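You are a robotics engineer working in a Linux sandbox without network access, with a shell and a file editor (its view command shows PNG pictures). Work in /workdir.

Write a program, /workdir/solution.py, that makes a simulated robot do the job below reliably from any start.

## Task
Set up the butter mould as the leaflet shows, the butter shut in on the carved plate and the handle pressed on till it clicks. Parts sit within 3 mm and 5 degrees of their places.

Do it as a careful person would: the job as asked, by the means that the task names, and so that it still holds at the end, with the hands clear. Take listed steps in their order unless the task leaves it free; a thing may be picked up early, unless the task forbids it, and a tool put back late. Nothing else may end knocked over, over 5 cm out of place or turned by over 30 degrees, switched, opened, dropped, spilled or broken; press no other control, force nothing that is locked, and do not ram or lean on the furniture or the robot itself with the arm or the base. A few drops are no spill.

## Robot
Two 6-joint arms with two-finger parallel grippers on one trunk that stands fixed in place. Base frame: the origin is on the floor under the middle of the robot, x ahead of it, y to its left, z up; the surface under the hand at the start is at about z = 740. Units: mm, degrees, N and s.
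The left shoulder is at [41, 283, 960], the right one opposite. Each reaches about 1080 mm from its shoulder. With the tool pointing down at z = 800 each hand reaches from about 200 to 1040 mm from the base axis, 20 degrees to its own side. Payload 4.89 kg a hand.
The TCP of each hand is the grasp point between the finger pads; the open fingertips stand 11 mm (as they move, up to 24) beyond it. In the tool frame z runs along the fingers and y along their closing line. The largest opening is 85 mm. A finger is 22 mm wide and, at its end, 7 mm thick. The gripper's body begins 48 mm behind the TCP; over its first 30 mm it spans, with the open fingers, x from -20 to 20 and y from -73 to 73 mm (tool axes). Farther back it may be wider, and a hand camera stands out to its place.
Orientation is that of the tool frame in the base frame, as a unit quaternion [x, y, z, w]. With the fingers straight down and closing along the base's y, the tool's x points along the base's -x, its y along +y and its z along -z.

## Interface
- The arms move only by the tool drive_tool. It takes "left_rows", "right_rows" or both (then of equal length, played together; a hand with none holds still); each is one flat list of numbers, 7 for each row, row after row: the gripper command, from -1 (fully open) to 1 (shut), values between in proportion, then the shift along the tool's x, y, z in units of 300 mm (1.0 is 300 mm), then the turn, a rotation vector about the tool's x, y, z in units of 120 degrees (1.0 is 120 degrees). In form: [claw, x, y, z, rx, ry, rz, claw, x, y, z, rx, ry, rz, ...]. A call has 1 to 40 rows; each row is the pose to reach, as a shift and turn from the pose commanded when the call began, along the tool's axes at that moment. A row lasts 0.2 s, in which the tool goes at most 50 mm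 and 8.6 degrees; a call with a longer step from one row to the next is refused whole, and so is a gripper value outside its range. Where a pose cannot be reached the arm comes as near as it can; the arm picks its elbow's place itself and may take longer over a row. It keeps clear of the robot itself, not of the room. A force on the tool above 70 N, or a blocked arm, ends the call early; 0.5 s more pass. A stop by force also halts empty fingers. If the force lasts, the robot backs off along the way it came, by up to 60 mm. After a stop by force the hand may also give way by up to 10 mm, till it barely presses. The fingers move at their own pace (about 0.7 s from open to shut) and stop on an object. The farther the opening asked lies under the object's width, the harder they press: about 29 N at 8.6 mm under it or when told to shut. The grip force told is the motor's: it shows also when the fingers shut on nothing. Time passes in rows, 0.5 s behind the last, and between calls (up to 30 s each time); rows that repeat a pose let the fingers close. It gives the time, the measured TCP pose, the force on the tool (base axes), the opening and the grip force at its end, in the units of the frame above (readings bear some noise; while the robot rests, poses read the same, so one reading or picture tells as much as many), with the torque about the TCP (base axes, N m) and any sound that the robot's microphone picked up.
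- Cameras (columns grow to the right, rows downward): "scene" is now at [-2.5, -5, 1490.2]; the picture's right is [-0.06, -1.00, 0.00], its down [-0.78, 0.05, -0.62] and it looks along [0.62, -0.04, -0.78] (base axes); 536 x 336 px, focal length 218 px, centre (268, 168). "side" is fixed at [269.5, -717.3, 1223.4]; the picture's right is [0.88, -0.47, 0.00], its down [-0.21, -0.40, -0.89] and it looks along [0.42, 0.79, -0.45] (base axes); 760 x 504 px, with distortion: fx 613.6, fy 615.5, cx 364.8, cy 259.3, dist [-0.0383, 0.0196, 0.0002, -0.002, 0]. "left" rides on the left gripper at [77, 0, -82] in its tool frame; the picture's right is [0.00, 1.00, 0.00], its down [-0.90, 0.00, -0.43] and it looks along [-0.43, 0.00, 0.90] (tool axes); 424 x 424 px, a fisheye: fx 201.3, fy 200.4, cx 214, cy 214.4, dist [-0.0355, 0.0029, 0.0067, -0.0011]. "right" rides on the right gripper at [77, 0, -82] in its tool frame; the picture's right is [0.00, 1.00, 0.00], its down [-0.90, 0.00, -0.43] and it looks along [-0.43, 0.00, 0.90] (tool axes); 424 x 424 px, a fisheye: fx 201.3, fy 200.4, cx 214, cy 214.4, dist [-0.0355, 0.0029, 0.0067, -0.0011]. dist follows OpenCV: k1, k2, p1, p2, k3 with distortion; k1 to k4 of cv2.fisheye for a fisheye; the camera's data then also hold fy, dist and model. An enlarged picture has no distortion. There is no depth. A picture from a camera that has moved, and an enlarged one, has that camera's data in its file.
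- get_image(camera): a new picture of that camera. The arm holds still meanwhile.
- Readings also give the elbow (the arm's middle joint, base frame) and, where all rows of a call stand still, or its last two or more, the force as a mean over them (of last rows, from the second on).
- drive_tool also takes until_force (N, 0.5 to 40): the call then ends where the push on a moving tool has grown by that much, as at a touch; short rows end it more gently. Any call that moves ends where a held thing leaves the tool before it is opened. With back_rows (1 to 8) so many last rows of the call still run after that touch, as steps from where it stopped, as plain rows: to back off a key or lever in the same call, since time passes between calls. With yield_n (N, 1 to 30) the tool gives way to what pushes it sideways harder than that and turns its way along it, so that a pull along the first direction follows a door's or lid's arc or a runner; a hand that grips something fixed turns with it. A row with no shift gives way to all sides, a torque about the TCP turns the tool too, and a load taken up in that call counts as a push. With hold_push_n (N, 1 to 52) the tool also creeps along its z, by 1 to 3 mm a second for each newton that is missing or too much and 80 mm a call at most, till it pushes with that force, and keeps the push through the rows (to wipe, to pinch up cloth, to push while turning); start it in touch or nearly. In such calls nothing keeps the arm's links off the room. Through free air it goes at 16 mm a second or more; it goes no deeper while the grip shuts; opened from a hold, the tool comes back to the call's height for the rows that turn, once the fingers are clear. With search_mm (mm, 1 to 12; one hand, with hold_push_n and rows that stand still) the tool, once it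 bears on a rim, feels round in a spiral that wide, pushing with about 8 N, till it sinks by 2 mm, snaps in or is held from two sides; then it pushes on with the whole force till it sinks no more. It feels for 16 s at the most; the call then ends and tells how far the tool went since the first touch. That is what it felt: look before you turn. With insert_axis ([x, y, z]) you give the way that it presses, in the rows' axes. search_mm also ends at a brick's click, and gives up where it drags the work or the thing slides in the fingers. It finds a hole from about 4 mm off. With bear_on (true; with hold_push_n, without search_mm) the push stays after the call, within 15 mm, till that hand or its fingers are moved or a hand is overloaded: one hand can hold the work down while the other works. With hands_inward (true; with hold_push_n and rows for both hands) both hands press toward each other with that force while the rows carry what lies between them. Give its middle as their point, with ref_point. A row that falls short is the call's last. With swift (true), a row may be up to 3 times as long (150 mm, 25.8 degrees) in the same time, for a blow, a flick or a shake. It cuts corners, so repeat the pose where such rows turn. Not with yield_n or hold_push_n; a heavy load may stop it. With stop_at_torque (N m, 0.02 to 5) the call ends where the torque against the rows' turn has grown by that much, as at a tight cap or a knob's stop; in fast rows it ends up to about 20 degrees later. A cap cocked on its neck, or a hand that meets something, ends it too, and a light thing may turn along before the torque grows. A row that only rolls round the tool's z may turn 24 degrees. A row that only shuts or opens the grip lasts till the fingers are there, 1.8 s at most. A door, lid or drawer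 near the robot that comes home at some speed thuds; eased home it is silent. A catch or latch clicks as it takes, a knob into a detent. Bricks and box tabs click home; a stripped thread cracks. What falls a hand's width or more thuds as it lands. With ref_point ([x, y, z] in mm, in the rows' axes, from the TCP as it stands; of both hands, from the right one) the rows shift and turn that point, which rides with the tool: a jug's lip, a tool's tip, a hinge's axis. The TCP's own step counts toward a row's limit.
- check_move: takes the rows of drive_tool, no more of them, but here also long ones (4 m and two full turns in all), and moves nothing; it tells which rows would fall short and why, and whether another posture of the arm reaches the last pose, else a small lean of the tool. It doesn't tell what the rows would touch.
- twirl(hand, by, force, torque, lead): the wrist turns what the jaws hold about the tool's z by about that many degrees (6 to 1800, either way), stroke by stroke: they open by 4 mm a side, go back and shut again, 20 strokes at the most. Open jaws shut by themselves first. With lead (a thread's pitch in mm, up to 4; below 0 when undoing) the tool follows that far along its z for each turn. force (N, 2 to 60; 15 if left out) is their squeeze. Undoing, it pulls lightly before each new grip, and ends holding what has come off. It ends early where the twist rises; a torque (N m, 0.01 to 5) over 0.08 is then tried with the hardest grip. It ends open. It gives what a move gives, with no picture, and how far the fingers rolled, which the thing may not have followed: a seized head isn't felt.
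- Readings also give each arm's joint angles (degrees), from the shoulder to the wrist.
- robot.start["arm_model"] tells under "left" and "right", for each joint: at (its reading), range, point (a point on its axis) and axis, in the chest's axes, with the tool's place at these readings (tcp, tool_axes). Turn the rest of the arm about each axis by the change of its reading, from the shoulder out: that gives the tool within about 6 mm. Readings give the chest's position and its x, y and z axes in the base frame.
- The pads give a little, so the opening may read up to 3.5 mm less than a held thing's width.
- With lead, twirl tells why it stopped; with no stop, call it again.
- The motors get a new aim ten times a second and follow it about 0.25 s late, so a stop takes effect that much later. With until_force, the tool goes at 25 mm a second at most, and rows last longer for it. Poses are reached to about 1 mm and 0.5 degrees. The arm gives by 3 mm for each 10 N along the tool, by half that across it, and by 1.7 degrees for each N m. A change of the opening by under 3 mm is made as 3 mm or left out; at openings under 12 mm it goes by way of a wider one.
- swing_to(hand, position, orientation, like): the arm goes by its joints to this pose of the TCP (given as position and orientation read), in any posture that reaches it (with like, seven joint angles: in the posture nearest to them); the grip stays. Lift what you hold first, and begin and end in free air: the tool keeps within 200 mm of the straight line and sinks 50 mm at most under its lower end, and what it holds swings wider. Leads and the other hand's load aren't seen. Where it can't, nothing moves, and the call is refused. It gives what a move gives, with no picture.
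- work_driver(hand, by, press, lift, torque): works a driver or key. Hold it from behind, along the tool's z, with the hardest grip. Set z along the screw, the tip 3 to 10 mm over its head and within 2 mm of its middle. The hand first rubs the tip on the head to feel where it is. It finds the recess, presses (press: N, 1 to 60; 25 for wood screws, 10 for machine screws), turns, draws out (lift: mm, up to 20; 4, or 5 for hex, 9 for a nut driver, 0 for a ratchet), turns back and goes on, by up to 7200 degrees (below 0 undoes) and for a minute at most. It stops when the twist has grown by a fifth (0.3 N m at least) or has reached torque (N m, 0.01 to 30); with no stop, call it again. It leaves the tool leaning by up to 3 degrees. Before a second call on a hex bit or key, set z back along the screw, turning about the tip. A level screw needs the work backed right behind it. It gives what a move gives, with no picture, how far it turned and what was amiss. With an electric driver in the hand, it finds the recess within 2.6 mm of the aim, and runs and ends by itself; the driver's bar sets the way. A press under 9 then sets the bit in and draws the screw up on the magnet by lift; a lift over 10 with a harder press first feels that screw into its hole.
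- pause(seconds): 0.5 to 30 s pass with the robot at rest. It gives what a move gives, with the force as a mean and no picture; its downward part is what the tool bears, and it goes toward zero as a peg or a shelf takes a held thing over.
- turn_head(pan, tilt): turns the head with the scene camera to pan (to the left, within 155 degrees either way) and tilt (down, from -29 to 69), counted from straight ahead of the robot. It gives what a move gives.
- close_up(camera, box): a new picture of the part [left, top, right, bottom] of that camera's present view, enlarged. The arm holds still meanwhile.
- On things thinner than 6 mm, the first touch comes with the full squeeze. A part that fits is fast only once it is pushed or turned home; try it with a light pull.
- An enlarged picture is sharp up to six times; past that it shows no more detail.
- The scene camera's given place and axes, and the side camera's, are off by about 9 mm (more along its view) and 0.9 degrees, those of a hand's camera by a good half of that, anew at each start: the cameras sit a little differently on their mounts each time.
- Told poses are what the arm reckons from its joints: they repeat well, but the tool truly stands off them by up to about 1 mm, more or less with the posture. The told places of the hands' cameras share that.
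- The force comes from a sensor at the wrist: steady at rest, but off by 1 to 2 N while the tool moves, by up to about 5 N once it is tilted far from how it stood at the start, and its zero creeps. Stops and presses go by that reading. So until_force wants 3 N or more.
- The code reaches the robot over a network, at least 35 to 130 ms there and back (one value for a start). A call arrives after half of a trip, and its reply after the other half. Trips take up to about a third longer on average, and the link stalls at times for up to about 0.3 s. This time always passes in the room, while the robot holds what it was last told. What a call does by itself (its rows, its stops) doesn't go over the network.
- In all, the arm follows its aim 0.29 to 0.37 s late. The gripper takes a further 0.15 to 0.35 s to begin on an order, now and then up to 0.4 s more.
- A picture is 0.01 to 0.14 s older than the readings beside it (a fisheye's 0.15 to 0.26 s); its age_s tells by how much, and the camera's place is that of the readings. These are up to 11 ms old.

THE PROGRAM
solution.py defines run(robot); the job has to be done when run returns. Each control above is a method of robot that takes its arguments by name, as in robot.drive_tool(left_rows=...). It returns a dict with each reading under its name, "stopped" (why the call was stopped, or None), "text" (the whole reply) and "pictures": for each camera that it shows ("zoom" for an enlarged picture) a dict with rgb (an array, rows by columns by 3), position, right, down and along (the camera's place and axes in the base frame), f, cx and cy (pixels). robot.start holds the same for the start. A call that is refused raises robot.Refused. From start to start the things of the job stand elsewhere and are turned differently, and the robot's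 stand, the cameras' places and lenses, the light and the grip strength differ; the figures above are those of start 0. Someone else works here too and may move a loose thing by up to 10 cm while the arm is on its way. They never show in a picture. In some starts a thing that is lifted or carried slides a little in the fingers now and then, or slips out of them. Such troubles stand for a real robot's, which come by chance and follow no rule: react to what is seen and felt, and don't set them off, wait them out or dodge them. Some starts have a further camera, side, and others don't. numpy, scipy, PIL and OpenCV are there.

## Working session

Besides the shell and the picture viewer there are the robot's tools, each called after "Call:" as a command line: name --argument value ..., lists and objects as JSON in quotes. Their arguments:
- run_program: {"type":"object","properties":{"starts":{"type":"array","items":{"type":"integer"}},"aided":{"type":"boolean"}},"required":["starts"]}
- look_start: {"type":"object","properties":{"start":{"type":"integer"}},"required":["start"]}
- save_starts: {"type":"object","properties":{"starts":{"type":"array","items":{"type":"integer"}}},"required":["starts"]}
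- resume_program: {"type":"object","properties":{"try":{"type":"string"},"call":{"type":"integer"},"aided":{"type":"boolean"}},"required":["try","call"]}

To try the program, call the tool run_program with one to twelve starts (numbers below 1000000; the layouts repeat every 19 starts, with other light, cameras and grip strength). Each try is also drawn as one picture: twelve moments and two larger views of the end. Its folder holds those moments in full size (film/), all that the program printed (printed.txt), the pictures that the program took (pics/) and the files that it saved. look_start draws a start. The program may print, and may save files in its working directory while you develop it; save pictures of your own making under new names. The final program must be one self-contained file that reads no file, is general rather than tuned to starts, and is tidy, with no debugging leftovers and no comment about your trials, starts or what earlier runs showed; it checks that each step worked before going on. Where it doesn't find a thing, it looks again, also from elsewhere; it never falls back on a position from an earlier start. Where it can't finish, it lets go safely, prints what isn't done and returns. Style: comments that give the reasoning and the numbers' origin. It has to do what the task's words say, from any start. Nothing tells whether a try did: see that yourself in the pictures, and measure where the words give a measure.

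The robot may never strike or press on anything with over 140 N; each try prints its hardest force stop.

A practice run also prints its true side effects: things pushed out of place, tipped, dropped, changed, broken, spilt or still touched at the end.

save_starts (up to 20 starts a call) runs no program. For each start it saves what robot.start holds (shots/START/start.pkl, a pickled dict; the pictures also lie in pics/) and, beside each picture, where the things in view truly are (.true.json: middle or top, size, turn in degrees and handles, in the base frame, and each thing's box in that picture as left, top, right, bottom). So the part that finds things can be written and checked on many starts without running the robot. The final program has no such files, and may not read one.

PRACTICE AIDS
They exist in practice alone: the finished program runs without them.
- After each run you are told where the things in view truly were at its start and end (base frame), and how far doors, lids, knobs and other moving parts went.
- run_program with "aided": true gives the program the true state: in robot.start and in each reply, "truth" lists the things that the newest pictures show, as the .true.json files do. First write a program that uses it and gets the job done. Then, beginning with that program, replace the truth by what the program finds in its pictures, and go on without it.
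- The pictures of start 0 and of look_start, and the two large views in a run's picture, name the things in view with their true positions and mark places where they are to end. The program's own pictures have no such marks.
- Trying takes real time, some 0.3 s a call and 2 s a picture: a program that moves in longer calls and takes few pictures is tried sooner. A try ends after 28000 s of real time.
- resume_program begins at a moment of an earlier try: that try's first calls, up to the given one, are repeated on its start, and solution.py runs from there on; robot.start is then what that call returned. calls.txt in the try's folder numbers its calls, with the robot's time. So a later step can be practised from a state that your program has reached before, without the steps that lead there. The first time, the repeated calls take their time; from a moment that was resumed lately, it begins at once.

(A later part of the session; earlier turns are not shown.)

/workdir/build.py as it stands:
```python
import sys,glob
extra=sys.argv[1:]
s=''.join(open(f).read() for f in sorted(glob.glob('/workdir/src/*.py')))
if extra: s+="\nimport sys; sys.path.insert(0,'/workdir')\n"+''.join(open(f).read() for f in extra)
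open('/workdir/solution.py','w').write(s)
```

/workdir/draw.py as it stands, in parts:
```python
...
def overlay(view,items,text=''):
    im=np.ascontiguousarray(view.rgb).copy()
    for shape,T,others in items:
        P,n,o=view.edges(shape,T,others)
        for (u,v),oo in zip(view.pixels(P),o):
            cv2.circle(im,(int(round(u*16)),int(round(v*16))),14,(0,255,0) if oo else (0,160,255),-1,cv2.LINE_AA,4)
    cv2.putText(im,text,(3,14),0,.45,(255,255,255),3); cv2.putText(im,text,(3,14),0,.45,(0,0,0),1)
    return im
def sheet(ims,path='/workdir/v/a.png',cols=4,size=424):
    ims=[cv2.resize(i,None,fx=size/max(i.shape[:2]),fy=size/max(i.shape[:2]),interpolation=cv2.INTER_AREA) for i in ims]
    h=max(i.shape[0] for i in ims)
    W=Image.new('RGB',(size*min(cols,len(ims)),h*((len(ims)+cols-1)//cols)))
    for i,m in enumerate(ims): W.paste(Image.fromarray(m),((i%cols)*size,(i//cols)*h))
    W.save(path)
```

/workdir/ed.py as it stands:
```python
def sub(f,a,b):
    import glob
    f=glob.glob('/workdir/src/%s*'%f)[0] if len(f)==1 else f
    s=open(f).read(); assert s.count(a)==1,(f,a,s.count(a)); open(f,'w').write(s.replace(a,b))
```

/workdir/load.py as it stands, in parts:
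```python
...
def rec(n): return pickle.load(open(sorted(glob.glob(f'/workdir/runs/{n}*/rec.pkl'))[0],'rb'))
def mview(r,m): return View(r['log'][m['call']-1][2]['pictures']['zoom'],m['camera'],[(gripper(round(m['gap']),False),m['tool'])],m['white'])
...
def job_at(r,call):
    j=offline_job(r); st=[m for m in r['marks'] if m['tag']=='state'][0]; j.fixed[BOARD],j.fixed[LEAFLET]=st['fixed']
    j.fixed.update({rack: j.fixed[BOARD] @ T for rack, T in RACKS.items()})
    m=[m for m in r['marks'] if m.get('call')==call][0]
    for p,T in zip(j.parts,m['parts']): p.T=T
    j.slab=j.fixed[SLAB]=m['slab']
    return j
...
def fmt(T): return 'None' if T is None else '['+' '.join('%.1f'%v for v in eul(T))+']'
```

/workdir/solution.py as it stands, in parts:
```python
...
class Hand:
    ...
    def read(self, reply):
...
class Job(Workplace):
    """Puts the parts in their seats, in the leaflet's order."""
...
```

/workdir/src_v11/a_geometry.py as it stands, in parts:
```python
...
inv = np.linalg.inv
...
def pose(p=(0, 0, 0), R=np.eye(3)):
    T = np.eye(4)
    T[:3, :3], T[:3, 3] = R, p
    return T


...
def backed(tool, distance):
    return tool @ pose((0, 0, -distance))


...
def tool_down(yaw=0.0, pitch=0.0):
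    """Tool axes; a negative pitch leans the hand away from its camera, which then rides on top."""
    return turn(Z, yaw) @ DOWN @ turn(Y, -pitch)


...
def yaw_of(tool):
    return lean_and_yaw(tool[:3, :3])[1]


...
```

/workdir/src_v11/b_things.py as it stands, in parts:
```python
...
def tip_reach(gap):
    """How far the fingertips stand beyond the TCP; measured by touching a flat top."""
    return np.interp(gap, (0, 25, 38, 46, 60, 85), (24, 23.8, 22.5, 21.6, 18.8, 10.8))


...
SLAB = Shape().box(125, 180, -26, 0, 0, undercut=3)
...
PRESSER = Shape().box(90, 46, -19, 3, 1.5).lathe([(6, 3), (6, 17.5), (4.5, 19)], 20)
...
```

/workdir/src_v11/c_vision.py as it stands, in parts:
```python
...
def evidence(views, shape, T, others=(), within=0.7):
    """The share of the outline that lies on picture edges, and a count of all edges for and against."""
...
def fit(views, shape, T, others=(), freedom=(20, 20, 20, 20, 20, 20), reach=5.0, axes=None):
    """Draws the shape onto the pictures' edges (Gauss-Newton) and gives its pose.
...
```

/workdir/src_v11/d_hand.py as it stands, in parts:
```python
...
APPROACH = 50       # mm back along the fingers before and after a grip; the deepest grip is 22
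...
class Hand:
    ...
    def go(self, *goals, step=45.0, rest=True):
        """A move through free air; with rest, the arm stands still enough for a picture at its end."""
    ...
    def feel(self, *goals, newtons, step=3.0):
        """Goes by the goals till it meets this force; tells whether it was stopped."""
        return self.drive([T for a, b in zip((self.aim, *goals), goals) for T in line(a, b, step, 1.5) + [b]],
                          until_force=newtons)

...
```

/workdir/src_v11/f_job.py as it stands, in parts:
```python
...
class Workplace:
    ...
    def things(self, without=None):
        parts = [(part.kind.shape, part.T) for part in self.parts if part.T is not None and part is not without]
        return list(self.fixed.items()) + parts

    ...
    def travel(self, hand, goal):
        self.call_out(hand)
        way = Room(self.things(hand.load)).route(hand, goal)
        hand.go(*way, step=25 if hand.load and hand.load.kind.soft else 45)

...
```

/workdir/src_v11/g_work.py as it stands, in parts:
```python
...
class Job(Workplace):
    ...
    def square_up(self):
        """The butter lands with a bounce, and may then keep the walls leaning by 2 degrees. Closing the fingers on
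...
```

```bash
cd /workdir && PYTHONPATH=. python3 - <<'E'
from ed import sub
sub('g','''    def astray(self):
''','''    def centre_butter(self):
        """Lengthwise the butter has 1.5 mm of play and the short ends 1 mm more, which leaves little of the 3 mm
        allowed. So the side of the shut fingers eases each end inward through its play, and the butter with it."""
        hand = self.busy
        hand.asked, R = 0, tool_down(np.copysign(90, yaw_of(hand.aim)))
        for side in (-1, 1):
            # An end's outer face is 56 mm from the middle, and half a finger is 11 wide. It is pushed where the
            # slots hold it, from 30 mm up, so that it doesn't tip.
            start, end = (self.slab @ pose((0, side * (56 + 11 + gap), 30 + tip_reach(0)), R) for gap in (5, -1.5))
            self.travel(hand, backed(start, APPROACH))
            hand.feel(start, end, newtons=4)
            hand.go(start, backed(start, APPROACH), step=20, rest=False)

    def astray(self):
''')
sub('g','''        self.square_up()
        for part in self.astray():
            part.done = False
''','''        self.square_up()
        self.centre_butter()
        for part in self.astray():
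            part.done = False
''')
E
cat devrun.py; cat calls.py; python3 build.py devrun.py
```

```text
def eul(T): return np.r_[T[:3,3],Rotation.from_matrix(T[:3,:3]).as_euler('xyz',degrees=True)]
def fmt(T): return 'None' if T is None else '['+' '.join('%.1f'%v for v in eul(T))+']'
np.set_printoptions(precision=2,suppress=True,linewidth=200)
import time, traceback
_view=Hand.view
def view(self,*a,**k):
    v=_view(self,*a,**k); self.robot.marks.append(dict(tag=self.robot.tag,call=len(self.robot.log),camera=v.camera,tool=v.hand[0][1],gap=self.gap,white=self.white,name=self.name,held=self.held,
        parts=[None if p.T is None else p.T.copy() for p in JOB[0].parts],slab=JOB[0].slab)); return v
Hand.view=view
JOB=[]; LAST={}
def _log(job,*a):
    r=job.robot
    with open('log.txt','a') as f: print('%3d %5.0f'%(len(r.log),r.clock),*a,file=f)
def _wrap(name,after=None):
    f=getattr(Job,name)
    def g(self,*a,**k):
        old=self.robot.tag; self.robot.tag=old+'/'+name; t=time.process_time(); LAST.clear() if name in('inspect','sight_load','sight_slab') else 0
        try:
            out=f(self,*a,**k)
            if after: _log(self,name,after(self,out,*a),'cpu %.0f'%(time.process_time()-t))
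            return out
        except Trouble as e:
            _log(self,name,'TROUBLE',e,_last()); NT[0]+=1
            if NT[0]>LIMIT: raise Enough()
            raise
        finally: self.robot.tag=old
    setattr(Job,name,g)
def _spy(name):
    f=globals()[name]
    def g(*a,**k):
        out=f(*a,**k); LAST[name[:3]]=round(float(out),2); return out
    globals()[name]=g
_spy('support'); _spy('colour_match')
_cm=colour_match
def colour_match(views,kind,T,others=()):
    LAST['_']=(views,kind,T,others); return _cm(views,kind,T,others)
def _last():
    d=dict(LAST)
    if '_' in d:
        views,kind,T,o=d.pop('_'); P=apply(T,kind.shape.core); c=[]
        for v in views:
            Q=P[v.shows(P,o)]
            if len(Q): c+=list(np.log(sample(blur(v.rgb.astype(np.float32),1),v.pixels(Q)[None])[0]/v.white+.01))
        if c:
            c=np.array(c); d['rgb']=' '.join('%.2f'%x for x in np.percentile(np.c_[c[:,0]-c[:,1],c[:,2]-c[:,1],c[:,1]],[15,85],axis=0).T.ravel())
    return d
class Enough(Exception): pass
NT=[0]; LIMIT=5
def _rel(j,p): 
    if p.T is None: return 'None'
    e=inv(j.slab@p.seat)@p.T
    return 'seat'+fmt(e) if np.linalg.norm(e[:2,3])<25 else fmt(p.T)
_wrap('calibrate',lambda j,o,h:f'{h.name} {o} {fmt(inv(h.told_mount)@h.mount)} slab {fmt(j.slab)} white {h.white}')
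def _stock(j,o):
    j.robot.marks.append(dict(tag='state',slab=j.slab,fixed=[j.fixed[BOARD],j.fixed[LEAFLET]]))
    return f'board {fmt(inv(j.slab)@j.fixed[BOARD])} leaflet {fmt(inv(j.slab)@j.fixed[LEAFLET])} '+' '.join(p.kind.name+fmt(p.T) for p in j.parts if p.kind not in(LONG_SIDE,SHORT_END))
_wrap('take_stock',_stock)
_wrap('inspect',lambda j,o,p,*a:f'{p.kind.name} {o} {_rel(j,p)} {_last()}')
_wrap('find'); _wrap('search',lambda j,o,p,*a:p.kind.name+' '.join(fmt(T) for T in o[:3])); _wrap('follow_slab',lambda j,o:fmt(j.slab))
_wrap('shove',lambda j,o,p:fmt(p.T))
_wrap('plan',lambda j,t,p:t and f'{t.hand.name} seat={t.to_seat} up={t.up} roll={t.roll} w={t.width} open={t.opening} lean={angle(t.pick[:3,2],-Z):.0f} yaw={yaw_of(t.pick):.0f} held={fmt(t.held)}')
_wrap('pick_up',lambda j,o,p,t:f'gap {t.hand.gap} {t.hand.squeeze} N')
_wrap('sight_load',lambda j,o,h,*a:f'held {fmt(h.held)} {_rel(j,h.load)} {_last()} F {h.reply[h.name+"_force"][2]} sq {h.squeeze}')
_wrap('sight_slab',lambda j,o,h,*a:f'{fmt(inv(h.slab)@j.slab)} {_last()}' )
_wrap('insert',lambda *a:''); _wrap('set_down',lambda *a:''); _wrap('recover',lambda *a:''); _wrap('press',lambda j,*a:j.clicked)
_wrap('astray',lambda j,o:[p.kind.name for p in o]+[_rel(j,p) for p in j.parts if p.done])
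_wrap('square_up',lambda j,o:f'{j.busy.name}')
_init=Job.__init__
def init(self,robot): JOB[:]=[self]; _init(self,robot)
Job.__init__=init
_run=run
def run(robot):
    import harness
    robot=harness.Rec(robot); robot.tag=''
    try: (globals().get('job') or _run)(robot)
    except Enough: print('ENOUGH')
    except Exception: print(traceback.format_exc())
    robot.save()
# calls.py run first last
exec(open('load.py').read())
r=rec(sys.argv[1])
for i in range(int(sys.argv[2]),int(sys.argv[3])+1):
    name,kw,rep=r['log'][i-1]
    hs=[h for h in('left','right') if h+'_rows' in kw or kw.get('camera')==h] or ['left','right']
    if name in('drive_tool','pause'):
        for h in hs:
            T=pose(rep[h+'_position'],Rotation.from_quat(rep[h+'_orientation']).as_matrix()); l,y=lean_and_yaw(T[:3,:3])
            print(i,name,'%.1f'%rep['clock'],h,len(kw.get(h+'_rows',[]))//7,{k:v for k,v in kw.items() if 'rows' not in k},T[:3,3],np.degrees(l[:2]),round(y),'F',rep[h+'_force'],'T',rep[h+'_torque'],rep[h+'_finger_gap'],rep[h+'_finger_force'],rep['stopped'] or '')
    else: print(i,name)
```

```bash
cd /workdir && echo "_wrap('centre_butter',lambda j,o:f'{j.busy.name} slab {fmt(j.slab)}')" > /tmp/w.py && python3 - <<'E'
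s=open('/workdir/devrun.py').read()
if 'centre_butter' not in s:
    s=s.replace("_init=Job.__init__\n",open('/tmp/w.py').read()+"_init=Job.__init__\n")
    open('/workdir/devrun.py','w').write(s)
E
python3 build.py devrun.py && python3 -c "import ast;ast.parse(open('solution.py').read())"
```

```text
(no output)
```

Call:
run_program --starts '[3014,3001,3003,3013,2165,3016]'

```text
start 3014: the program ran to its end; ended at 638 s after 318 calls; force stops 0; side effects: none; picture: runs/065_start3014/film.png
truly, at the start (base frame, mm): carved plate middle [631.0, -181.0, 761.0], turned 66.0 degrees; long mould side middle [645.0, 250.0, 786.0], turned -90.0 degrees; short mould end middle [770.0, 250.0, 780.0], turned -90.0 degrees; long mould side middle [705.0, 250.0, 786.0], turned -90.0 degrees; short mould end middle [830.0, 250.0, 780.0], turned -90.0 degrees; cold butter pat middle [731.0, -138.0, 769.0], turned 12.0 degrees; mould presser middle [853.0, -156.0, 771.0], turned -29.0 degrees; presser handle middle [572.0, 182.0, 761.0], turned -140.0 degrees; grooved marble slab middle [685.0, 50.0, 765.0], turned -90.0 degrees; butter board middle [735.0, 50.0, 752.0], turned -90.0 degrees
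truly, at the end (base frame, mm): carved plate middle [685.0, 50.0, 779.0], turned 90.0 degrees; long mould side middle [656.0, 49.0, 800.0], turned -90.0 degrees; short mould end middle [685.0, -1.0, 806.0], turned 180.0 degrees; long mould side middle [714.0, 49.0, 800.0], turned -90.0 degrees; short mould end middle [685.0, 100.0, 806.0], turned 180.0 degrees; cold butter pat middle [685.0, 49.0, 805.0], turned 90.0 degrees; mould presser middle [686.0, 50.0, 841.0], turned -90.0 degrees; presser handle middle [686.0, 50.0, 865.0], turned -140.0 degrees
truly, parts that move: linen top drawer slides from 0 (shut) to 230 (open) mm: 0 at the start, 0 to 0 on the way, 0 at the end; linen second drawer slides from 0 (shut) to 230 (open) mm: -0 at the start, -0 to -0 on the way, -0 at the end
Looking again, as the butter is no longer where it was.
The mould is set up and the handle has clicked.

start 3001: the program ran to its end; ended at 634 s after 313 calls; force stops 0; side effects: none; picture: runs/065_start3001/film.png
truly, at the start (base frame, mm): carved plate middle [702.0, -169.0, 761.0], turned -101.0 degrees; long mould side middle [695.0, 300.0, 786.0], turned -90.0 degrees; short mould end middle [820.0, 300.0, 780.0], turned -90.0 degrees; long mould side middle [755.0, 300.0, 786.0], turned -90.0 degrees; short mould end middle [880.0, 300.0, 780.0], turned -90.0 degrees; cold butter pat middle [584.0, -70.0, 757.0], turned -149.0 degrees; mould presser middle [865.0, -107.0, 771.0], turned -73.0 degrees; presser handle middle [571.0, 97.0, 761.0], turned -31.0 degrees; grooved marble slab middle [735.0, 100.0, 765.0], turned -90.0 degrees; butter board middle [785.0, 100.0, 752.0], turned -90.0 degrees; gingerbread wall middle [730.0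, 345.0, 564.0], turned -90.0 degrees; gingerbread gable middle [840.0, 345.0, 587.0], turned -90.0 degrees
truly, at the end (base frame, mm): carved plate middle [735.0, 100.0, 779.0], turned -90.0 degrees; long mould side middle [706.0, 99.0, 800.0], turned -90.0 degrees; short mould end middle [735.0, 49.0, 806.0], turned 0.0 degrees; long mould side middle [764.0, 99.0, 800.0], turned -90.0 degrees; short mould end middle [735.0, 150.0, 806.0], turned 0.0 degrees; cold butter pat middle [735.0, 99.0, 805.0], turned -90.0 degrees; mould presser middle [736.0, 100.0, 841.0], turned -90.0 degrees; presser handle middle [736.0, 100.0, 865.0], turned 34.0 degrees
truly, parts that move: linen top drawer slides from 0 (shut) to 230 (open) mm: 0 at the start, 0 to 0 on the way, 0 at the end
The mould is set up and the handle has clicked.

start 3003: the program ran to its end; ended at 568 s after 294 calls; force stops 0; side effects: none; picture: runs/065_start3003/film.png
truly, at the start (base frame, mm): carved plate middle [553.0, 89.0, 751.0], turned 39.0 degrees; long mould side middle [645.0, 150.0, 786.0], turned -90.0 degrees; short mould end middle [770.0, 150.0, 780.0], turned -90.0 degrees; long mould side middle [705.0, 150.0, 786.0], turned -90.0 degrees; short mould end middle [830.0, 150.0, 780.0], turned -90.0 degrees; cold butter pat middle [656.0, -331.0, 769.0], turned -169.0 degrees; mould presser middle [829.0, -15.0, 771.0], turned -40.0 degrees; presser handle middle [459.0, -44.0, 757.0], turned 108.0 degrees; grooved marble slab middle [685.0, -50.0, 765.0], turned -90.0 degrees; butter board middle [735.0, -50.0, 752.0], turned -90.0 degrees
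truly, at the end (base frame, mm): carved plate middle [685.0, -50.0, 779.0], turned 90.0 degrees; long mould side middle [656.0, -50.0, 800.0], turned -90.0 degrees; short mould end middle [685.0, -101.0, 806.0], turned 180.0 degrees; long mould side middle [714.0, -50.0, 800.0], turned -90.0 degrees; short mould end middle [685.0, 0.0, 806.0], turned 0.0 degrees; cold butter pat middle [687.0, -50.0, 805.0], turned -90.0 degrees; mould presser middle [685.0, -50.0, 841.0], turned -90.0 degrees; presser handle middle [685.0, -50.0, 865.0], turned 123.0 degrees
truly, parts that move: linen top drawer slides from 0 (shut) to 230 (open) mm: 0 at the start, 0 to 0 on the way, 0 at the end; linen second drawer slides from 0 (shut) to 230 (open) mm: -0 at the start, -0 to -0 on the way, -0 at the end
Not done: the presser is not in its seat.

start 3013: the program ran to its end; ended at 632 s after 317 calls; force stops 0; side effects: none; picture: runs/065_start3013/film.png
truly, at the start (base frame, mm): carved plate middle [594.0, -232.0, 761.0], turned -18.0 degrees; long mould side middle [595.0, 250.0, 786.0], turned -90.0 degrees; short mould end middle [720.0, 250.0, 780.0], turned -90.0 degrees; long mould side middle [655.0, 250.0, 786.0], turned -90.0 degrees; short mould end middle [780.0, 250.0, 780.0], turned -90.0 degrees; cold butter pat middle [730.0, -100.0, 769.0], turned 170.0 degrees; mould presser middle [758.0, -214.0, 771.0], turned 28.0 degrees; presser handle middle [826.0, -47.0, 773.0], turned -34.0 degrees; grooved marble slab middle [635.0, 50.0, 765.0], turned -90.0 degrees; butter board middle [685.0, 50.0, 752.0], turned -90.0 degrees
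truly, at the end (base frame, mm): carved plate middle [635.0, 50.0, 779.0], turned -90.0 degrees; long mould side middle [606.0, 49.0, 800.0], turned -90.0 degrees; short mould end middle [635.0, -1.0, 806.0], turned 0.0 degrees; long mould side middle [664.0, 49.0, 800.0], turned -90.0 degrees; short mould end middle [635.0, 100.0, 806.0], turned 0.0 degrees; cold butter pat middle [634.0, 50.0, 805.0], turned 90.0 degrees; mould presser middle [635.0, 50.0, 841.0], turned 90.0 degrees; presser handle middle [635.0, 50.0, 865.0], turned -34.0 degrees
truly, parts that move: linen top drawer slides from 0 (shut) to 230 (open) mm: 0 at the start, 0 to 0 on the way, 0 at the end; linen second drawer slides from 0 (shut) to 230 (open) mm: -0 at the start, -0 to -0 on the way, -0 at the end
Looking again, as the butter is no longer where it was.
The mould is set up and the handle has clicked.

start 2165: the program ran to its end; ended at 633 s after 313 calls; force stops 0; side effects: none; picture: runs/065_start2165/film.png
truly, at the start (base frame, mm): carved plate middle [702.0, -169.0, 761.0], turned -101.0 degrees; long mould side middle [695.0, 300.0, 786.0], turned -90.0 degrees; short mould end middle [820.0, 300.0, 780.0], turned -90.0 degrees; long mould side middle [755.0, 300.0, 786.0], turned -90.0 degrees; short mould end middle [880.0, 300.0, 780.0], turned -90.0 degrees; cold butter pat middle [584.0, -70.0, 757.0], turned -149.0 degrees; mould presser middle [865.0, -107.0, 771.0], turned -73.0 degrees; presser handle middle [571.0, 97.0, 761.0], turned -31.0 degrees; grooved marble slab middle [735.0, 100.0, 765.0], turned -90.0 degrees; butter board middle [785.0, 100.0, 752.0], turned -90.0 degrees
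truly, at the end (base frame, mm): carved plate middle [736.0, 100.0, 779.0], turned -90.0 degrees; long mould side middle [706.0, 99.0, 800.0], turned -90.0 degrees; short mould end middle [735.0, 49.0, 806.0], turned -180.0 degrees; long mould side middle [764.0, 99.0, 800.0], turned -90.0 degrees; short mould end middle [735.0, 150.0, 806.0], turned -180.0 degrees; cold butter pat middle [736.0, 99.0, 805.0], turned -90.0 degrees; mould presser middle [735.0, 100.0, 841.0], turned -90.0 degrees; presser handle middle [735.0, 100.0, 865.0], turned -169.0 degrees
truly, parts that move: linen top drawer slides from 0 (shut) to 230 (open) mm: 0 at the start, 0 to 0 on the way, 0 at the end
The mould is set up and the handle has clicked.

start 3016: the program ran to its end; ended at 663 s after 336 calls; force stops 0; side effects: none; picture: runs/065_start3016/film.png
truly, at the start (base frame, mm): carved plate middle [559.0, -248.0, 751.0], turned -117.0 degrees; long mould side middle [645.0, 200.0, 786.0], turned -90.0 degrees; short mould end middle [770.0, 200.0, 780.0], turned -90.0 degrees; long mould side middle [705.0, 200.0, 786.0], turned -90.0 degrees; short mould end middle [830.0, 200.0, 780.0], turned -90.0 degrees; cold butter pat middle [713.0, -164.0, 769.0], turned 60.0 degrees; mould presser middle [802.0, 2.0, 771.0], turned 78.0 degrees; presser handle middle [957.0, -132.0, 761.0], turned 144.0 degrees; grooved marble slab middle [685.0, 0.0, 765.0], turned -90.0 degrees; butter board middle [735.0, 0.0, 752.0], turned -90.0 degrees
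truly, at the end (base frame, mm): carved plate middle [685.0, 0.0, 779.0], turned -90.0 degrees; long mould side middle [656.0, -1.0, 800.0], turned -90.0 degrees; short mould end middle [685.0, -51.0, 806.0], turned 0.0 degrees; long mould side middle [714.0, -1.0, 800.0], turned -90.0 degrees; short mould end middle [686.0, 50.0, 806.0], turned -180.0 degrees; cold butter pat middle [685.0, -1.0, 805.0], turned 90.0 degrees; mould presser middle [685.0, 0.0, 841.0], turned 90.0 degrees; presser handle middle [685.0, 0.0, 865.0], turned 177.0 degrees
truly, parts that move: linen top drawer slides from 0 (shut) to 230 (open) mm: 0 at the start, 0 to 0 on the way, 0 at the end
Looking again, as the handle is no longer where it was.
The mould is set up and the handle has clicked.
```

```bash
cd /workdir && for s in 3014 3001 3003 3013 2165 3016; do echo "== $s"; n=$(grep centre_butter runs/065_start$s/log.txt | awk '{print $1}'); grep -E "centre_butter|astray" runs/065_start$s/log.txt | tail -2 | cut -c1-420; grep sight_slab runs/065_start$s/log.txt | tail -2; python3 calls.py 065_start$s $((n-5)) $n | cut -c1-230; done
```

```text
== 3014
313   624 centre_butter left slab [684.6 50.0 778.6 0.0 -0.0 -0.1] cpu 0
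317   633 astray ['seat[0.1 -0.1 -0.3 -0.6 -0.3 0.4]', 'seat[-0.4 0.0 -0.6 0.3 -0.0 -0.1]', 'seat[-0.3 0.2 -1.0 0.6 -0.2 0.1]', 'seat[0.5 0.2 -0.8 2.1 0.1 -0.2]', 'seat[0.4 -0.6 -0.6 0.3 0.1 -0.1]', 'seat[-0.0 0.0 -0.0 -0.0 0.0 -0.0]', 'seat[0.0 -1.1 -1.2 0.4 -0.0 -0.2]', 'seat[1.1 -0.1 -0.6 0.2 -0.1 147.6]'] cpu 1
303   594 sight_slab [0.1 0.3 -0.2 0.0 -0.0 0.0] {'sup': 0.99} cpu 0
317   633 sight_slab [-0.0 0.3 0.1 -0.0 -0.0 -0.0] {'sup': 1.0} cpu 0
308 drive_tool 606.5 left 11 {} [684.8 -22.1 883.2] [-0.32  0.  ] 90 F [-0.4, 0.2, 0.3] T [-0.02, -0.06, 0.02] 0.0 32.9 
309 drive_tool 611.7 left 22 {'until_force': 4} [684.3 -16.4 832.4] [ 0. -0.] 90 F [-0.5, -3.8, 0.4] T [0.07, -0.07, 0.0] 0.0 35.2 
310 drive_tool 613.7 left 6 {} [684.6 -22.6 882.7] [ 0.16 -0.  ] 90 F [-0.2, 0.1, 0.1] T [-0.01, -0.01, -0.01] 0.0 33.4 
311 drive_tool 617.1 left 12 {} [685.  121.6 882.2] [ 0.16 -0.  ] 90 F [-0.6, -0.2, 0.7] T [-0.01, -0.08, -0.03] 0.0 33.7 
312 drive_tool 622.3 left 22 {'until_force': 4} [684.7 115.8 833.1] [ 0.32 -0.  ] 90 F [-0.4, 2.6, 0.4] T [-0.05, -0.04, 0.0] 0.0 34.6 
313 drive_tool 624.3 left 6 {} [684.8 122.1 882.5] [ 0.16 -0.  ] 90 F [0.0, 0.2, -0.5] T [-0.05, 0.02, -0.01] 0.0 33.5 
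== 3001
308   622 centre_butter left slab [735.2 99.9 779.0 -0.0 -0.0 -0.1] cpu 0
312   629 astray ['seat[0.5 -0.4 -0.6 -0.6 -0.3 0.2]', 'seat[-0.5 -0.7 -0.6 -0.5 -0.1 0.0]', 'seat[-0.4 -0.1 -0.5 0.2 -0.1 0.1]', 'seat[0.6 -0.1 -0.8 -1.9 -0.2 179.8]', 'seat[0.6 -0.6 -0.7 -0.3 -0.0 179.9]', 'seat[-0.0 0.0 0.0 -0.0 0.0 0.0]', 'seat[-0.3 -1.4 -0.9 -1.0 0.8 -179.7]', 'seat[1.1 -0.0 -0.4 0.0 0.4 27.1]'] cpu 1
298   592 sight_slab [0.4 -0.3 -0.0 -0.0 -0.0 0.0] {'sup': 1.0} cpu 0
312   629 sight_slab [-0.3 -0.0 -0.1 0.0 -0.0 0.0] {'sup': 0.99} cpu 0
303 drive_tool 604.0 left 11 {} [735.   27.7 883. ] [ 0.16 -0.  ] -90 F [1.0, 0.3, 1.2] T [-0.03, 0.11, -0.01] 0.0 23.6 
304 drive_tool 609.7 left 22 {'until_force': 4} [735.8  34.1 833.1] [ 0. -0.] -90 F [0.3, -1.8, 1.2] T [0.14, -0.01, -0.02] 0.0 19.7 stopped in row 22 (left hand): the force on the tool changed by as much as was asked; the command
305 drive_tool 611.7 left 6 {} [734.9  27.8 882.9] [ 0.16 -0.  ] -90 F [1.4, 0.3, 0.5] T [-0.03, 0.17, -0.03] 0.0 24.2 
306 drive_tool 615.0 left 12 {} [734.6 172.  882.6] [ 0.16 -0.  ] -90 F [1.3, 0.3, 1.5] T [-0.03, 0.16, -0.02] 0.0 24.3 
307 drive_tool 620.2 left 22 {'until_force': 4} [735.8 166.  833.4] [ 0.16 -0.  ] -90 F [1.3, 3.3, 1.0] T [-0.05, 0.17, 0.0] 0.0 19.7 
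308 drive_tool 622.2 left 6 {} [736.  171.5 882.9] [ 0.16 -0.  ] -90 F [1.1, -0.1, 0.7] T [0.04, 0.11, -0.04] 0.0 24.4 
== 3003
289   555 centre_butter right slab [685.1 -48.7 778.4 0.0 0.0 0.1] cpu 0
293   564 astray ['presser', 'seat[-0.1 -0.7 -0.5 -1.4 0.0 -0.0]', 'seat[0.0 0.2 -0.5 0.3 -0.3 0.1]', 'seat[-0.1 0.1 -0.8 0.2 -0.1 0.1]', 'seat[0.3 0.3 -0.9 1.0 0.0 -0.1]', 'seat[0.1 -0.4 -0.5 -0.4 0.1 -180.0]', 'seat[-0.0 0.0 -0.0 0.0 0.0 -0.0]', 'seat[-2.0 3.0 3.5 0.2 0.8 -0.5]', 'seat[-0.4 0.1 -0.3 0.0 0.3 -160.6]'] cpu 1
279   526 sight_slab [-0.3 0.1 -0.0 0.0 0.0 0.0] {'sup': 1.0} cpu 0
293   564 sight_slab [0.2 0.3 0.3 0.0 -0.0 -0.0] {'sup': 1.0} cpu 0
284 drive_tool 537.8 right 11 {} [ 685.3 -121.3  882.2] [-0.16 -0.32] 90 F [0.8, -1.0, -0.1] T [0.17, 0.1, 0.01] 0.0 24.2 
285 drive_tool 542.9 right 22 {'until_force': 4} [ 686.  -115.2  832.7] [-0.16 -0.32] 90 F [0.4, -3.8, 0.5] T [0.11, 0.1, 0.0] 0.0 21.1 
286 drive_tool 544.8 right 6 {} [ 685.3 -120.8  883.3] [-0.16 -0.32] 90 F [0.9, -1.1, -0.5] T [0.17, 0.1, -0.03] 0.0 25.1 
287 drive_tool 548.0 right 12 {} [684.6  23.  882.7] [ 0. -0.] 90 F [0.3, -1.3, -0.2] T [0.2, 0.04, -0.01] 0.0 24.7 
288 drive_tool 553.1 right 22 {'until_force': 4} [685.5  17.6 833. ] [ 0. -0.] 90 F [0.7, 0.0, 0.2] T [0.11, 0.06, 0.01] 0.0 21.0 
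289 drive_tool 555.0 right 6 {} [685.2  23.9 882.7] [ 0. -0.] 90 F [0.9, -1.2, 0.1] T [0.19, 0.11, -0.02] 0.0 25.1 
== 3013
312   621 centre_butter right slab [635.5 49.9 779.0 -0.0 -0.0 0.0] cpu 0
316   628 astray ['seat[0.4 -0.3 -0.6 1.4 -0.1 179.5]', 'seat[-0.4 0.4 -0.6 -0.0 -0.1 0.1]', 'seat[-0.5 0.4 -1.0 -0.1 0.0 0.1]', 'seat[0.1 -0.1 -1.0 -2.0 -0.3 180.0]', 'seat[0.2 -0.6 -0.8 -0.3 0.1 -179.9]', 'seat[0.0 0.0 0.0 0.0 0.0 -0.0]', 'seat[-0.0 -0.3 -1.5 -0.5 -0.3 0.1]', 'seat[0.4 -0.1 -0.9 -0.0 -0.0 36.6]'] cpu 1
302   592 sight_slab [0.2 -0.2 -0.3 -0.0 -0.0 0.0] {'sup': 1.0} cpu 0
316   628 sight_slab [0.2 0.1 0.2 0.0 -0.0 -0.0] {'sup': 1.0} cpu 0
307 drive_tool 603.6 right 11 {} [635.6 -22.2 883.2] [-0.16 -0.  ] -90 F [-0.1, 0.7, 0.5] T [-0.13, -0.02, 0.02] 0.0 21.6 
308 drive_tool 608.7 right 22 {'until_force': 4} [635.1 -16.2 832.6] [-0.16 -0.  ] -90 F [0.1, -1.1, 1.0] T [-0.08, -0.04, 0.01] 0.0 16.7 
309 drive_tool 610.7 right 6 {} [635.3 -21.9 883.3] [ 0. -0.] -90 F [-0.1, 0.4, 0.2] T [-0.08, -0.01, 0.0] 0.0 22.0 
310 drive_tool 614.1 right 12 {} [635.5 121.6 882.9] [-0.    0.16] -90 F [-0.4, 0.2, 0.5] T [-0.05, -0.05, -0.01] 0.0 21.8 
311 drive_tool 619.2 right 22 {'until_force': 4} [634.9 116.1 832.8] [0.08 0.08] -90 F [-0.7, 2.2, 0.9] T [-0.07, -0.06, 0.0] 0.0 16.7 
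312 drive_tool 621.2 right 6 {} [635.5 121.6 883. ] [ 0. -0.] -90 F [-0.2, 0.1, 0.3] T [-0.03, -0.02, 0.01] 0.0 21.6 
== 2165
308   619 centre_butter left slab [735.6 100.1 779.4 0.0 -0.0 -0.2] cpu 0
312   628 astray ['seat[0.2 -0.8 -0.5 -1.4 -1.1 0.5]', 'seat[-0.6 -0.1 -0.5 -0.3 0.3 -0.2]', 'seat[-0.5 0.3 -0.7 0.0 0.1 -0.0]', 'seat[0.3 -0.2 -0.5 2.2 0.3 -0.0]', 'seat[0.3 -0.7 -0.6 0.4 -0.0 0.1]', 'seat[-0.0 0.0 0.0 -0.0 0.0 0.0]', 'seat[-0.2 -0.5 -1.2 -0.4 -0.1 -0.2]', 'seat[0.5 -0.3 -0.5 -0.0 0.1 130.0]'] cpu 1
298   589 sight_slab [0.1 -0.2 0.0 0.0 -0.0 -0.0] {'sup': 0.99} cpu 0
312   628 sight_slab [0.1 0.0 0.1 0.0 -0.0 0.0] {'sup': 0.99} cpu 0
303 drive_tool 601.5 left 11 {} [735.5  28.5 882.7] [-0.   -0.16] 90 F [0.2, 0.6, 0.5] T [-0.09, 0.04, 0.03] 0.0 17.9 
304 drive_tool 606.7 left 22 {'until_force': 4} [735.4  34.2 833. ] [ 0.   -0.16] 90 F [0.6, -1.5, 0.3] T [-0.01, 0.03, 0.03] 0.0 15.3 
305 drive_tool 608.7 left 6 {} [735.1  28.3 882.8] [ 0.   -0.16] 90 F [0.3, 0.1, -0.5] T [-0.01, 0.05, 0.01] 0.0 17.6 
306 drive_tool 612.1 left 12 {} [735.7 171.9 883.2] [0.16 0.  ] 90 F [0.1, 0.4, 0.4] T [-0.06, 0.03, 0.02] 0.0 18.1 
307 drive_tool 617.3 left 22 {'until_force': 4} [735.7 166.2 833.8] [0.16 0.  ] 90 F [0.4, 3.0, 0.3] T [-0.06, 0.06, 0.02] 0.0 15.1 
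308 drive_tool 619.2 left 6 {} [736.3 172.1 883.9] [0.16 0.  ] 90 F [0.6, 0.4, -0.2] T [-0.07, 0.11, 0.0] 0.0 17.8 
== 3016
331   651 centre_butter left slab [685.3 -0.7 779.2 -0.0 -0.0 0.0] cpu 0
335   658 astray ['seat[0.1 -0.2 -0.6 1.3 0.2 -179.8]', 'seat[-0.7 0.1 -0.7 0.6 0.0 -0.0]', 'seat[-0.7 -0.0 -1.2 0.0 -0.0 -0.0]', 'seat[0.5 -0.3 -0.8 -2.1 -0.3 180.0]', 'seat[0.7 -1.0 -1.0 0.4 -0.1 0.2]', 'seat[-0.0 -0.0 0.0 0.0 0.0 0.0]', 'seat[-0.2 -0.5 -1.6 -0.2 0.0 -0.0]', 'seat[0.5 -0.4 -1.0 -0.1 0.3 -158.3]'] cpu 1
321   622 sight_slab [0.4 -0.1 -0.3 -0.0 -0.0 0.0] {'sup': 1.0} cpu 0
335   658 sight_slab [0.4 0.4 -0.1 -0.0 -0.0 -0.0] {'sup': 1.0} cpu 0
326 drive_tool 633.6 left 11 {} [685.8 -72.6 883.6] [ 0.   -0.16] -90 F [0.1, 0.2, 0.2] T [-0.07, -0.01, 0.02] 0.0 21.3 
327 drive_tool 638.8 left 22 {'until_force': 4} [685.5 -66.7 833.2] [-0.08 -0.24] -90 F [-0.2, -2.0, -0.4] T [-0.13, -0.06, 0.0] 0.0 19.8 
328 drive_tool 640.7 left 6 {} [685.6 -72.4 883. ] [ 0.   -0.16] -90 F [0.4, 0.2, -0.5] T [-0.04, 0.04, 0.0] 0.0 21.2 
329 drive_tool 644.0 left 12 {} [684.7  71.6 882.6] [ 0.08 -0.08] -90 F [-0.1, 0.3, -0.5] T [-0.07, -0.04, 0.01] 0.0 21.4 
330 drive_tool 649.1 left 22 {'until_force': 4} [685.2  65.2 833.5] [ 0.16 -0.16] -90 F [0.3, 2.9, 0.3] T [-0.02, 0.02, 0.0] 0.0 20.0 
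331 drive_tool 651.1 left 6 {} [685.   71.5 883.3] [ 0.   -0.16] -90 F [-0.3, 0.5, -0.3] T [-0.1, -0.05, 0.0] 0.0 21.3 
```

```bash
cd /workdir && cat load.py draw.py; ls -d runs/0[3-6]*/ | while read d; do [ -f $d/rec.pkl ] && echo -n "$(basename $d) "; done; df -h /workdir | tail -1
```

```text
import pickle,time,glob,sys
for f in sorted(glob.glob('/workdir/src/*.py')): exec(open(f).read())
from draw import *
np.set_printoptions(precision=2,suppress=True,linewidth=200)
def eul(T): return np.r_[T[:3,3],Rotation.from_matrix(T[:3,:3]).as_euler('xyz',degrees=True)]
def rec(n): return pickle.load(open(sorted(glob.glob(f'/workdir/runs/{n}*/rec.pkl'))[0],'rb'))
def mview(r,m): return View(r['log'][m['call']-1][2]['pictures']['zoom'],m['camera'],[(gripper(round(m['gap']),False),m['tool'])],m['white'])
import json
def truth(s):
    d={}
    for f in glob.glob(f'/workdir/shots/{s%19}/pics/*.true.json'):
        j=json.load(open(f)); j=j if isinstance(j,list) else j.get('things',j)
        for t in j: d[t['name']]=t
    return d
NAMES={'carved plate':'carved plate','long side':'long mould side','short end':'short mould end','butter':'cold butter pat','presser':'mould presser','handle':'presser handle'}
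def offline_job(r):
    j=Job.__new__(Job); j.parts=[Part(k,s) for k,s in STEPS]; j.busy=None
    j.furnish([m for m in r['marks'] if m['tag']=='state'][0]['slab'])
    return j
def job_at(r,call):
    j=offline_job(r); st=[m for m in r['marks'] if m['tag']=='state'][0]; j.fixed[BOARD],j.fixed[LEAFLET]=st['fixed']
    j.fixed.update({rack: j.fixed[BOARD] @ T for rack, T in RACKS.items()})
    m=[m for m in r['marks'] if m.get('call')==call][0]
    for p,T in zip(j.parts,m['parts']): p.T=T
    j.slab=j.fixed[SLAB]=m['slab']
    return j
def views_at(r,*calls): return [mview(r,m) for m in r['marks'] if m.get('call') in calls]
def fmt(T): return 'None' if T is None else '['+' '.join('%.1f'%v for v in eul(T))+']'
import numpy as np, cv2
from PIL import Image
def overlay(view,items,text=''):
    im=np.ascontiguousarray(view.rgb).copy()
    for shape,T,others in items:
        P,n,o=view.edges(shape,T,others)
        for (u,v),oo in zip(view.pixels(P),o):
            cv2.circle(im,(int(round(u*16)),int(round(v*16))),14,(0,255,0) if oo else (0,160,255),-1,cv2.LINE_AA,4)
    cv2.putText(im,text,(3,14),0,.45,(255,255,255),3); cv2.putText(im,text,(3,14),0,.45,(0,0,0),1)
    return im
def sheet(ims,path='/workdir/v/a.png',cols=4,size=424):
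    ims=[cv2.resize(i,None,fx=size/max(i.shape[:2]),fy=size/max(i.shape[:2]),interpolation=cv2.INTER_AREA) for i in ims]
    h=max(i.shape[0] for i in ims)
    W=Image.new('RGB',(size*min(cols,len(ims)),h*((len(ims)+cols-1)//cols)))
    for i,m in enumerate(ims): W.paste(Image.fromarray(m),((i%cols)*size,(i//cols)*h))
    W.save(path)
030_start16 030_start2 030_start23 030_start29 030_start32 030_start33 031_start45 031_start48 031_start49 031_start50 031_start53 031_start55 032_start51 032_start54 032_start56 032_start59 032_start62 032_start68 033_start22 033_start23 033_start56 033_start59 034_start24 034_start51 034_start56 034_start59 034_start6 034_start62 035_start70 035_start71 035_start72 035_start73 035_start74 035_start76 036_start70 036_start72 036_start73 036_start77 036_start78 036_start79 037_start80 037_start82 037_start83 037_start84 037_start85 037_start87 038_start81 038_start83 038_start84 038_start89 038_start90 038_start94 039_start100 039_start103 039_start109 039_start113 039_start97 039_start98 040_start0 040_start50 040_start53 040_start68 041_start104 041_start106 041_start108 041_start116 041_start97 041_start99 042_start101 042_start102 042_start105 042_start107 042_start95 043_start0 043_start3 043_start6 043_start7 044_start0 044_start12 044_start15 044_start16 044_start19 044_start3 044_start6 044_start7 045_start0 045_start15 045_start16 045_start3 045_start6 045_start7 046_start0 046_start15 046_start16 046_start3 046_start6 046_start7 047_start1001 047_start1002 047_start1003 047_start1004 047_start1005 047_start1006 058_start1003 058_start2021 058_start2079 058_start2104 058_start2154 058_start2187 059_start2058 059_start2059 059_start2065 059_start2138 059_start2187 059_start2190 060_start2032 060_start2103 060_start2120 060_start2122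 060_start2165 060_start2195 065_start2165 065_start3001 065_start3003 065_start3013 065_start3014 065_start3016 /dev/vda        252G   17G   65G  21% /
```

```bash
cd /workdir && cat > t70.py <<'E'
exec(open('load.py').read())
r=rec('065_start3003')
ms=[m for m in r['marks'] if m['tag'].endswith('astray')][-2:]
j=job_at(r,ms[-1]['call']); views=[mview(r,m) for m in ms]
j.slab=j.fixed[SLAB]=fit(views,SLAB,j.slab,[t for t in j.things() if t[0] is not SLAB],(3,3,.5,.05,.05,1),4)
p=j.parts[6]; o=j.things(p); seat=j.slab@p.seat
ims=[]
for name,T in (('last',p.T),('seat',seat),('fit',fit(views,PRESSER,p.T,o,(2,2,2,2,2,2),3)),('fitseat',fit(views,PRESSER,seat,o,(2,2,2,2,2,2),3))):
    print(name,fmt(inv(seat)@T),evidence(views,PRESSER,T,o))
    if name in('seat','fit'): ims+=[overlay(v,[(PRESSER,T,o)],name) for v in views]
sheet(ims,cols=2,size=600)
E
python3 t70.py
```

```text
last [-1.1 2.5 2.2 -0.3 1.0 -0.7] (np.float64(0.5677707926432292), np.float64(18.045444183070924))
seat [0.0 0.0 0.0 0.0 0.0 -0.0] (np.float64(0.7232739794385302), np.float64(37.5984510274888))
fit [-2.0 3.0 3.6 0.2 0.9 -0.5] (np.float64(0.8182429263466283), np.float64(47.25118961170685))
fitseat [-0.1 -0.0 -1.1 1.6 -0.6 0.4] (np.float64(0.9555555555555556), np.float64(77.12506916431875))
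```

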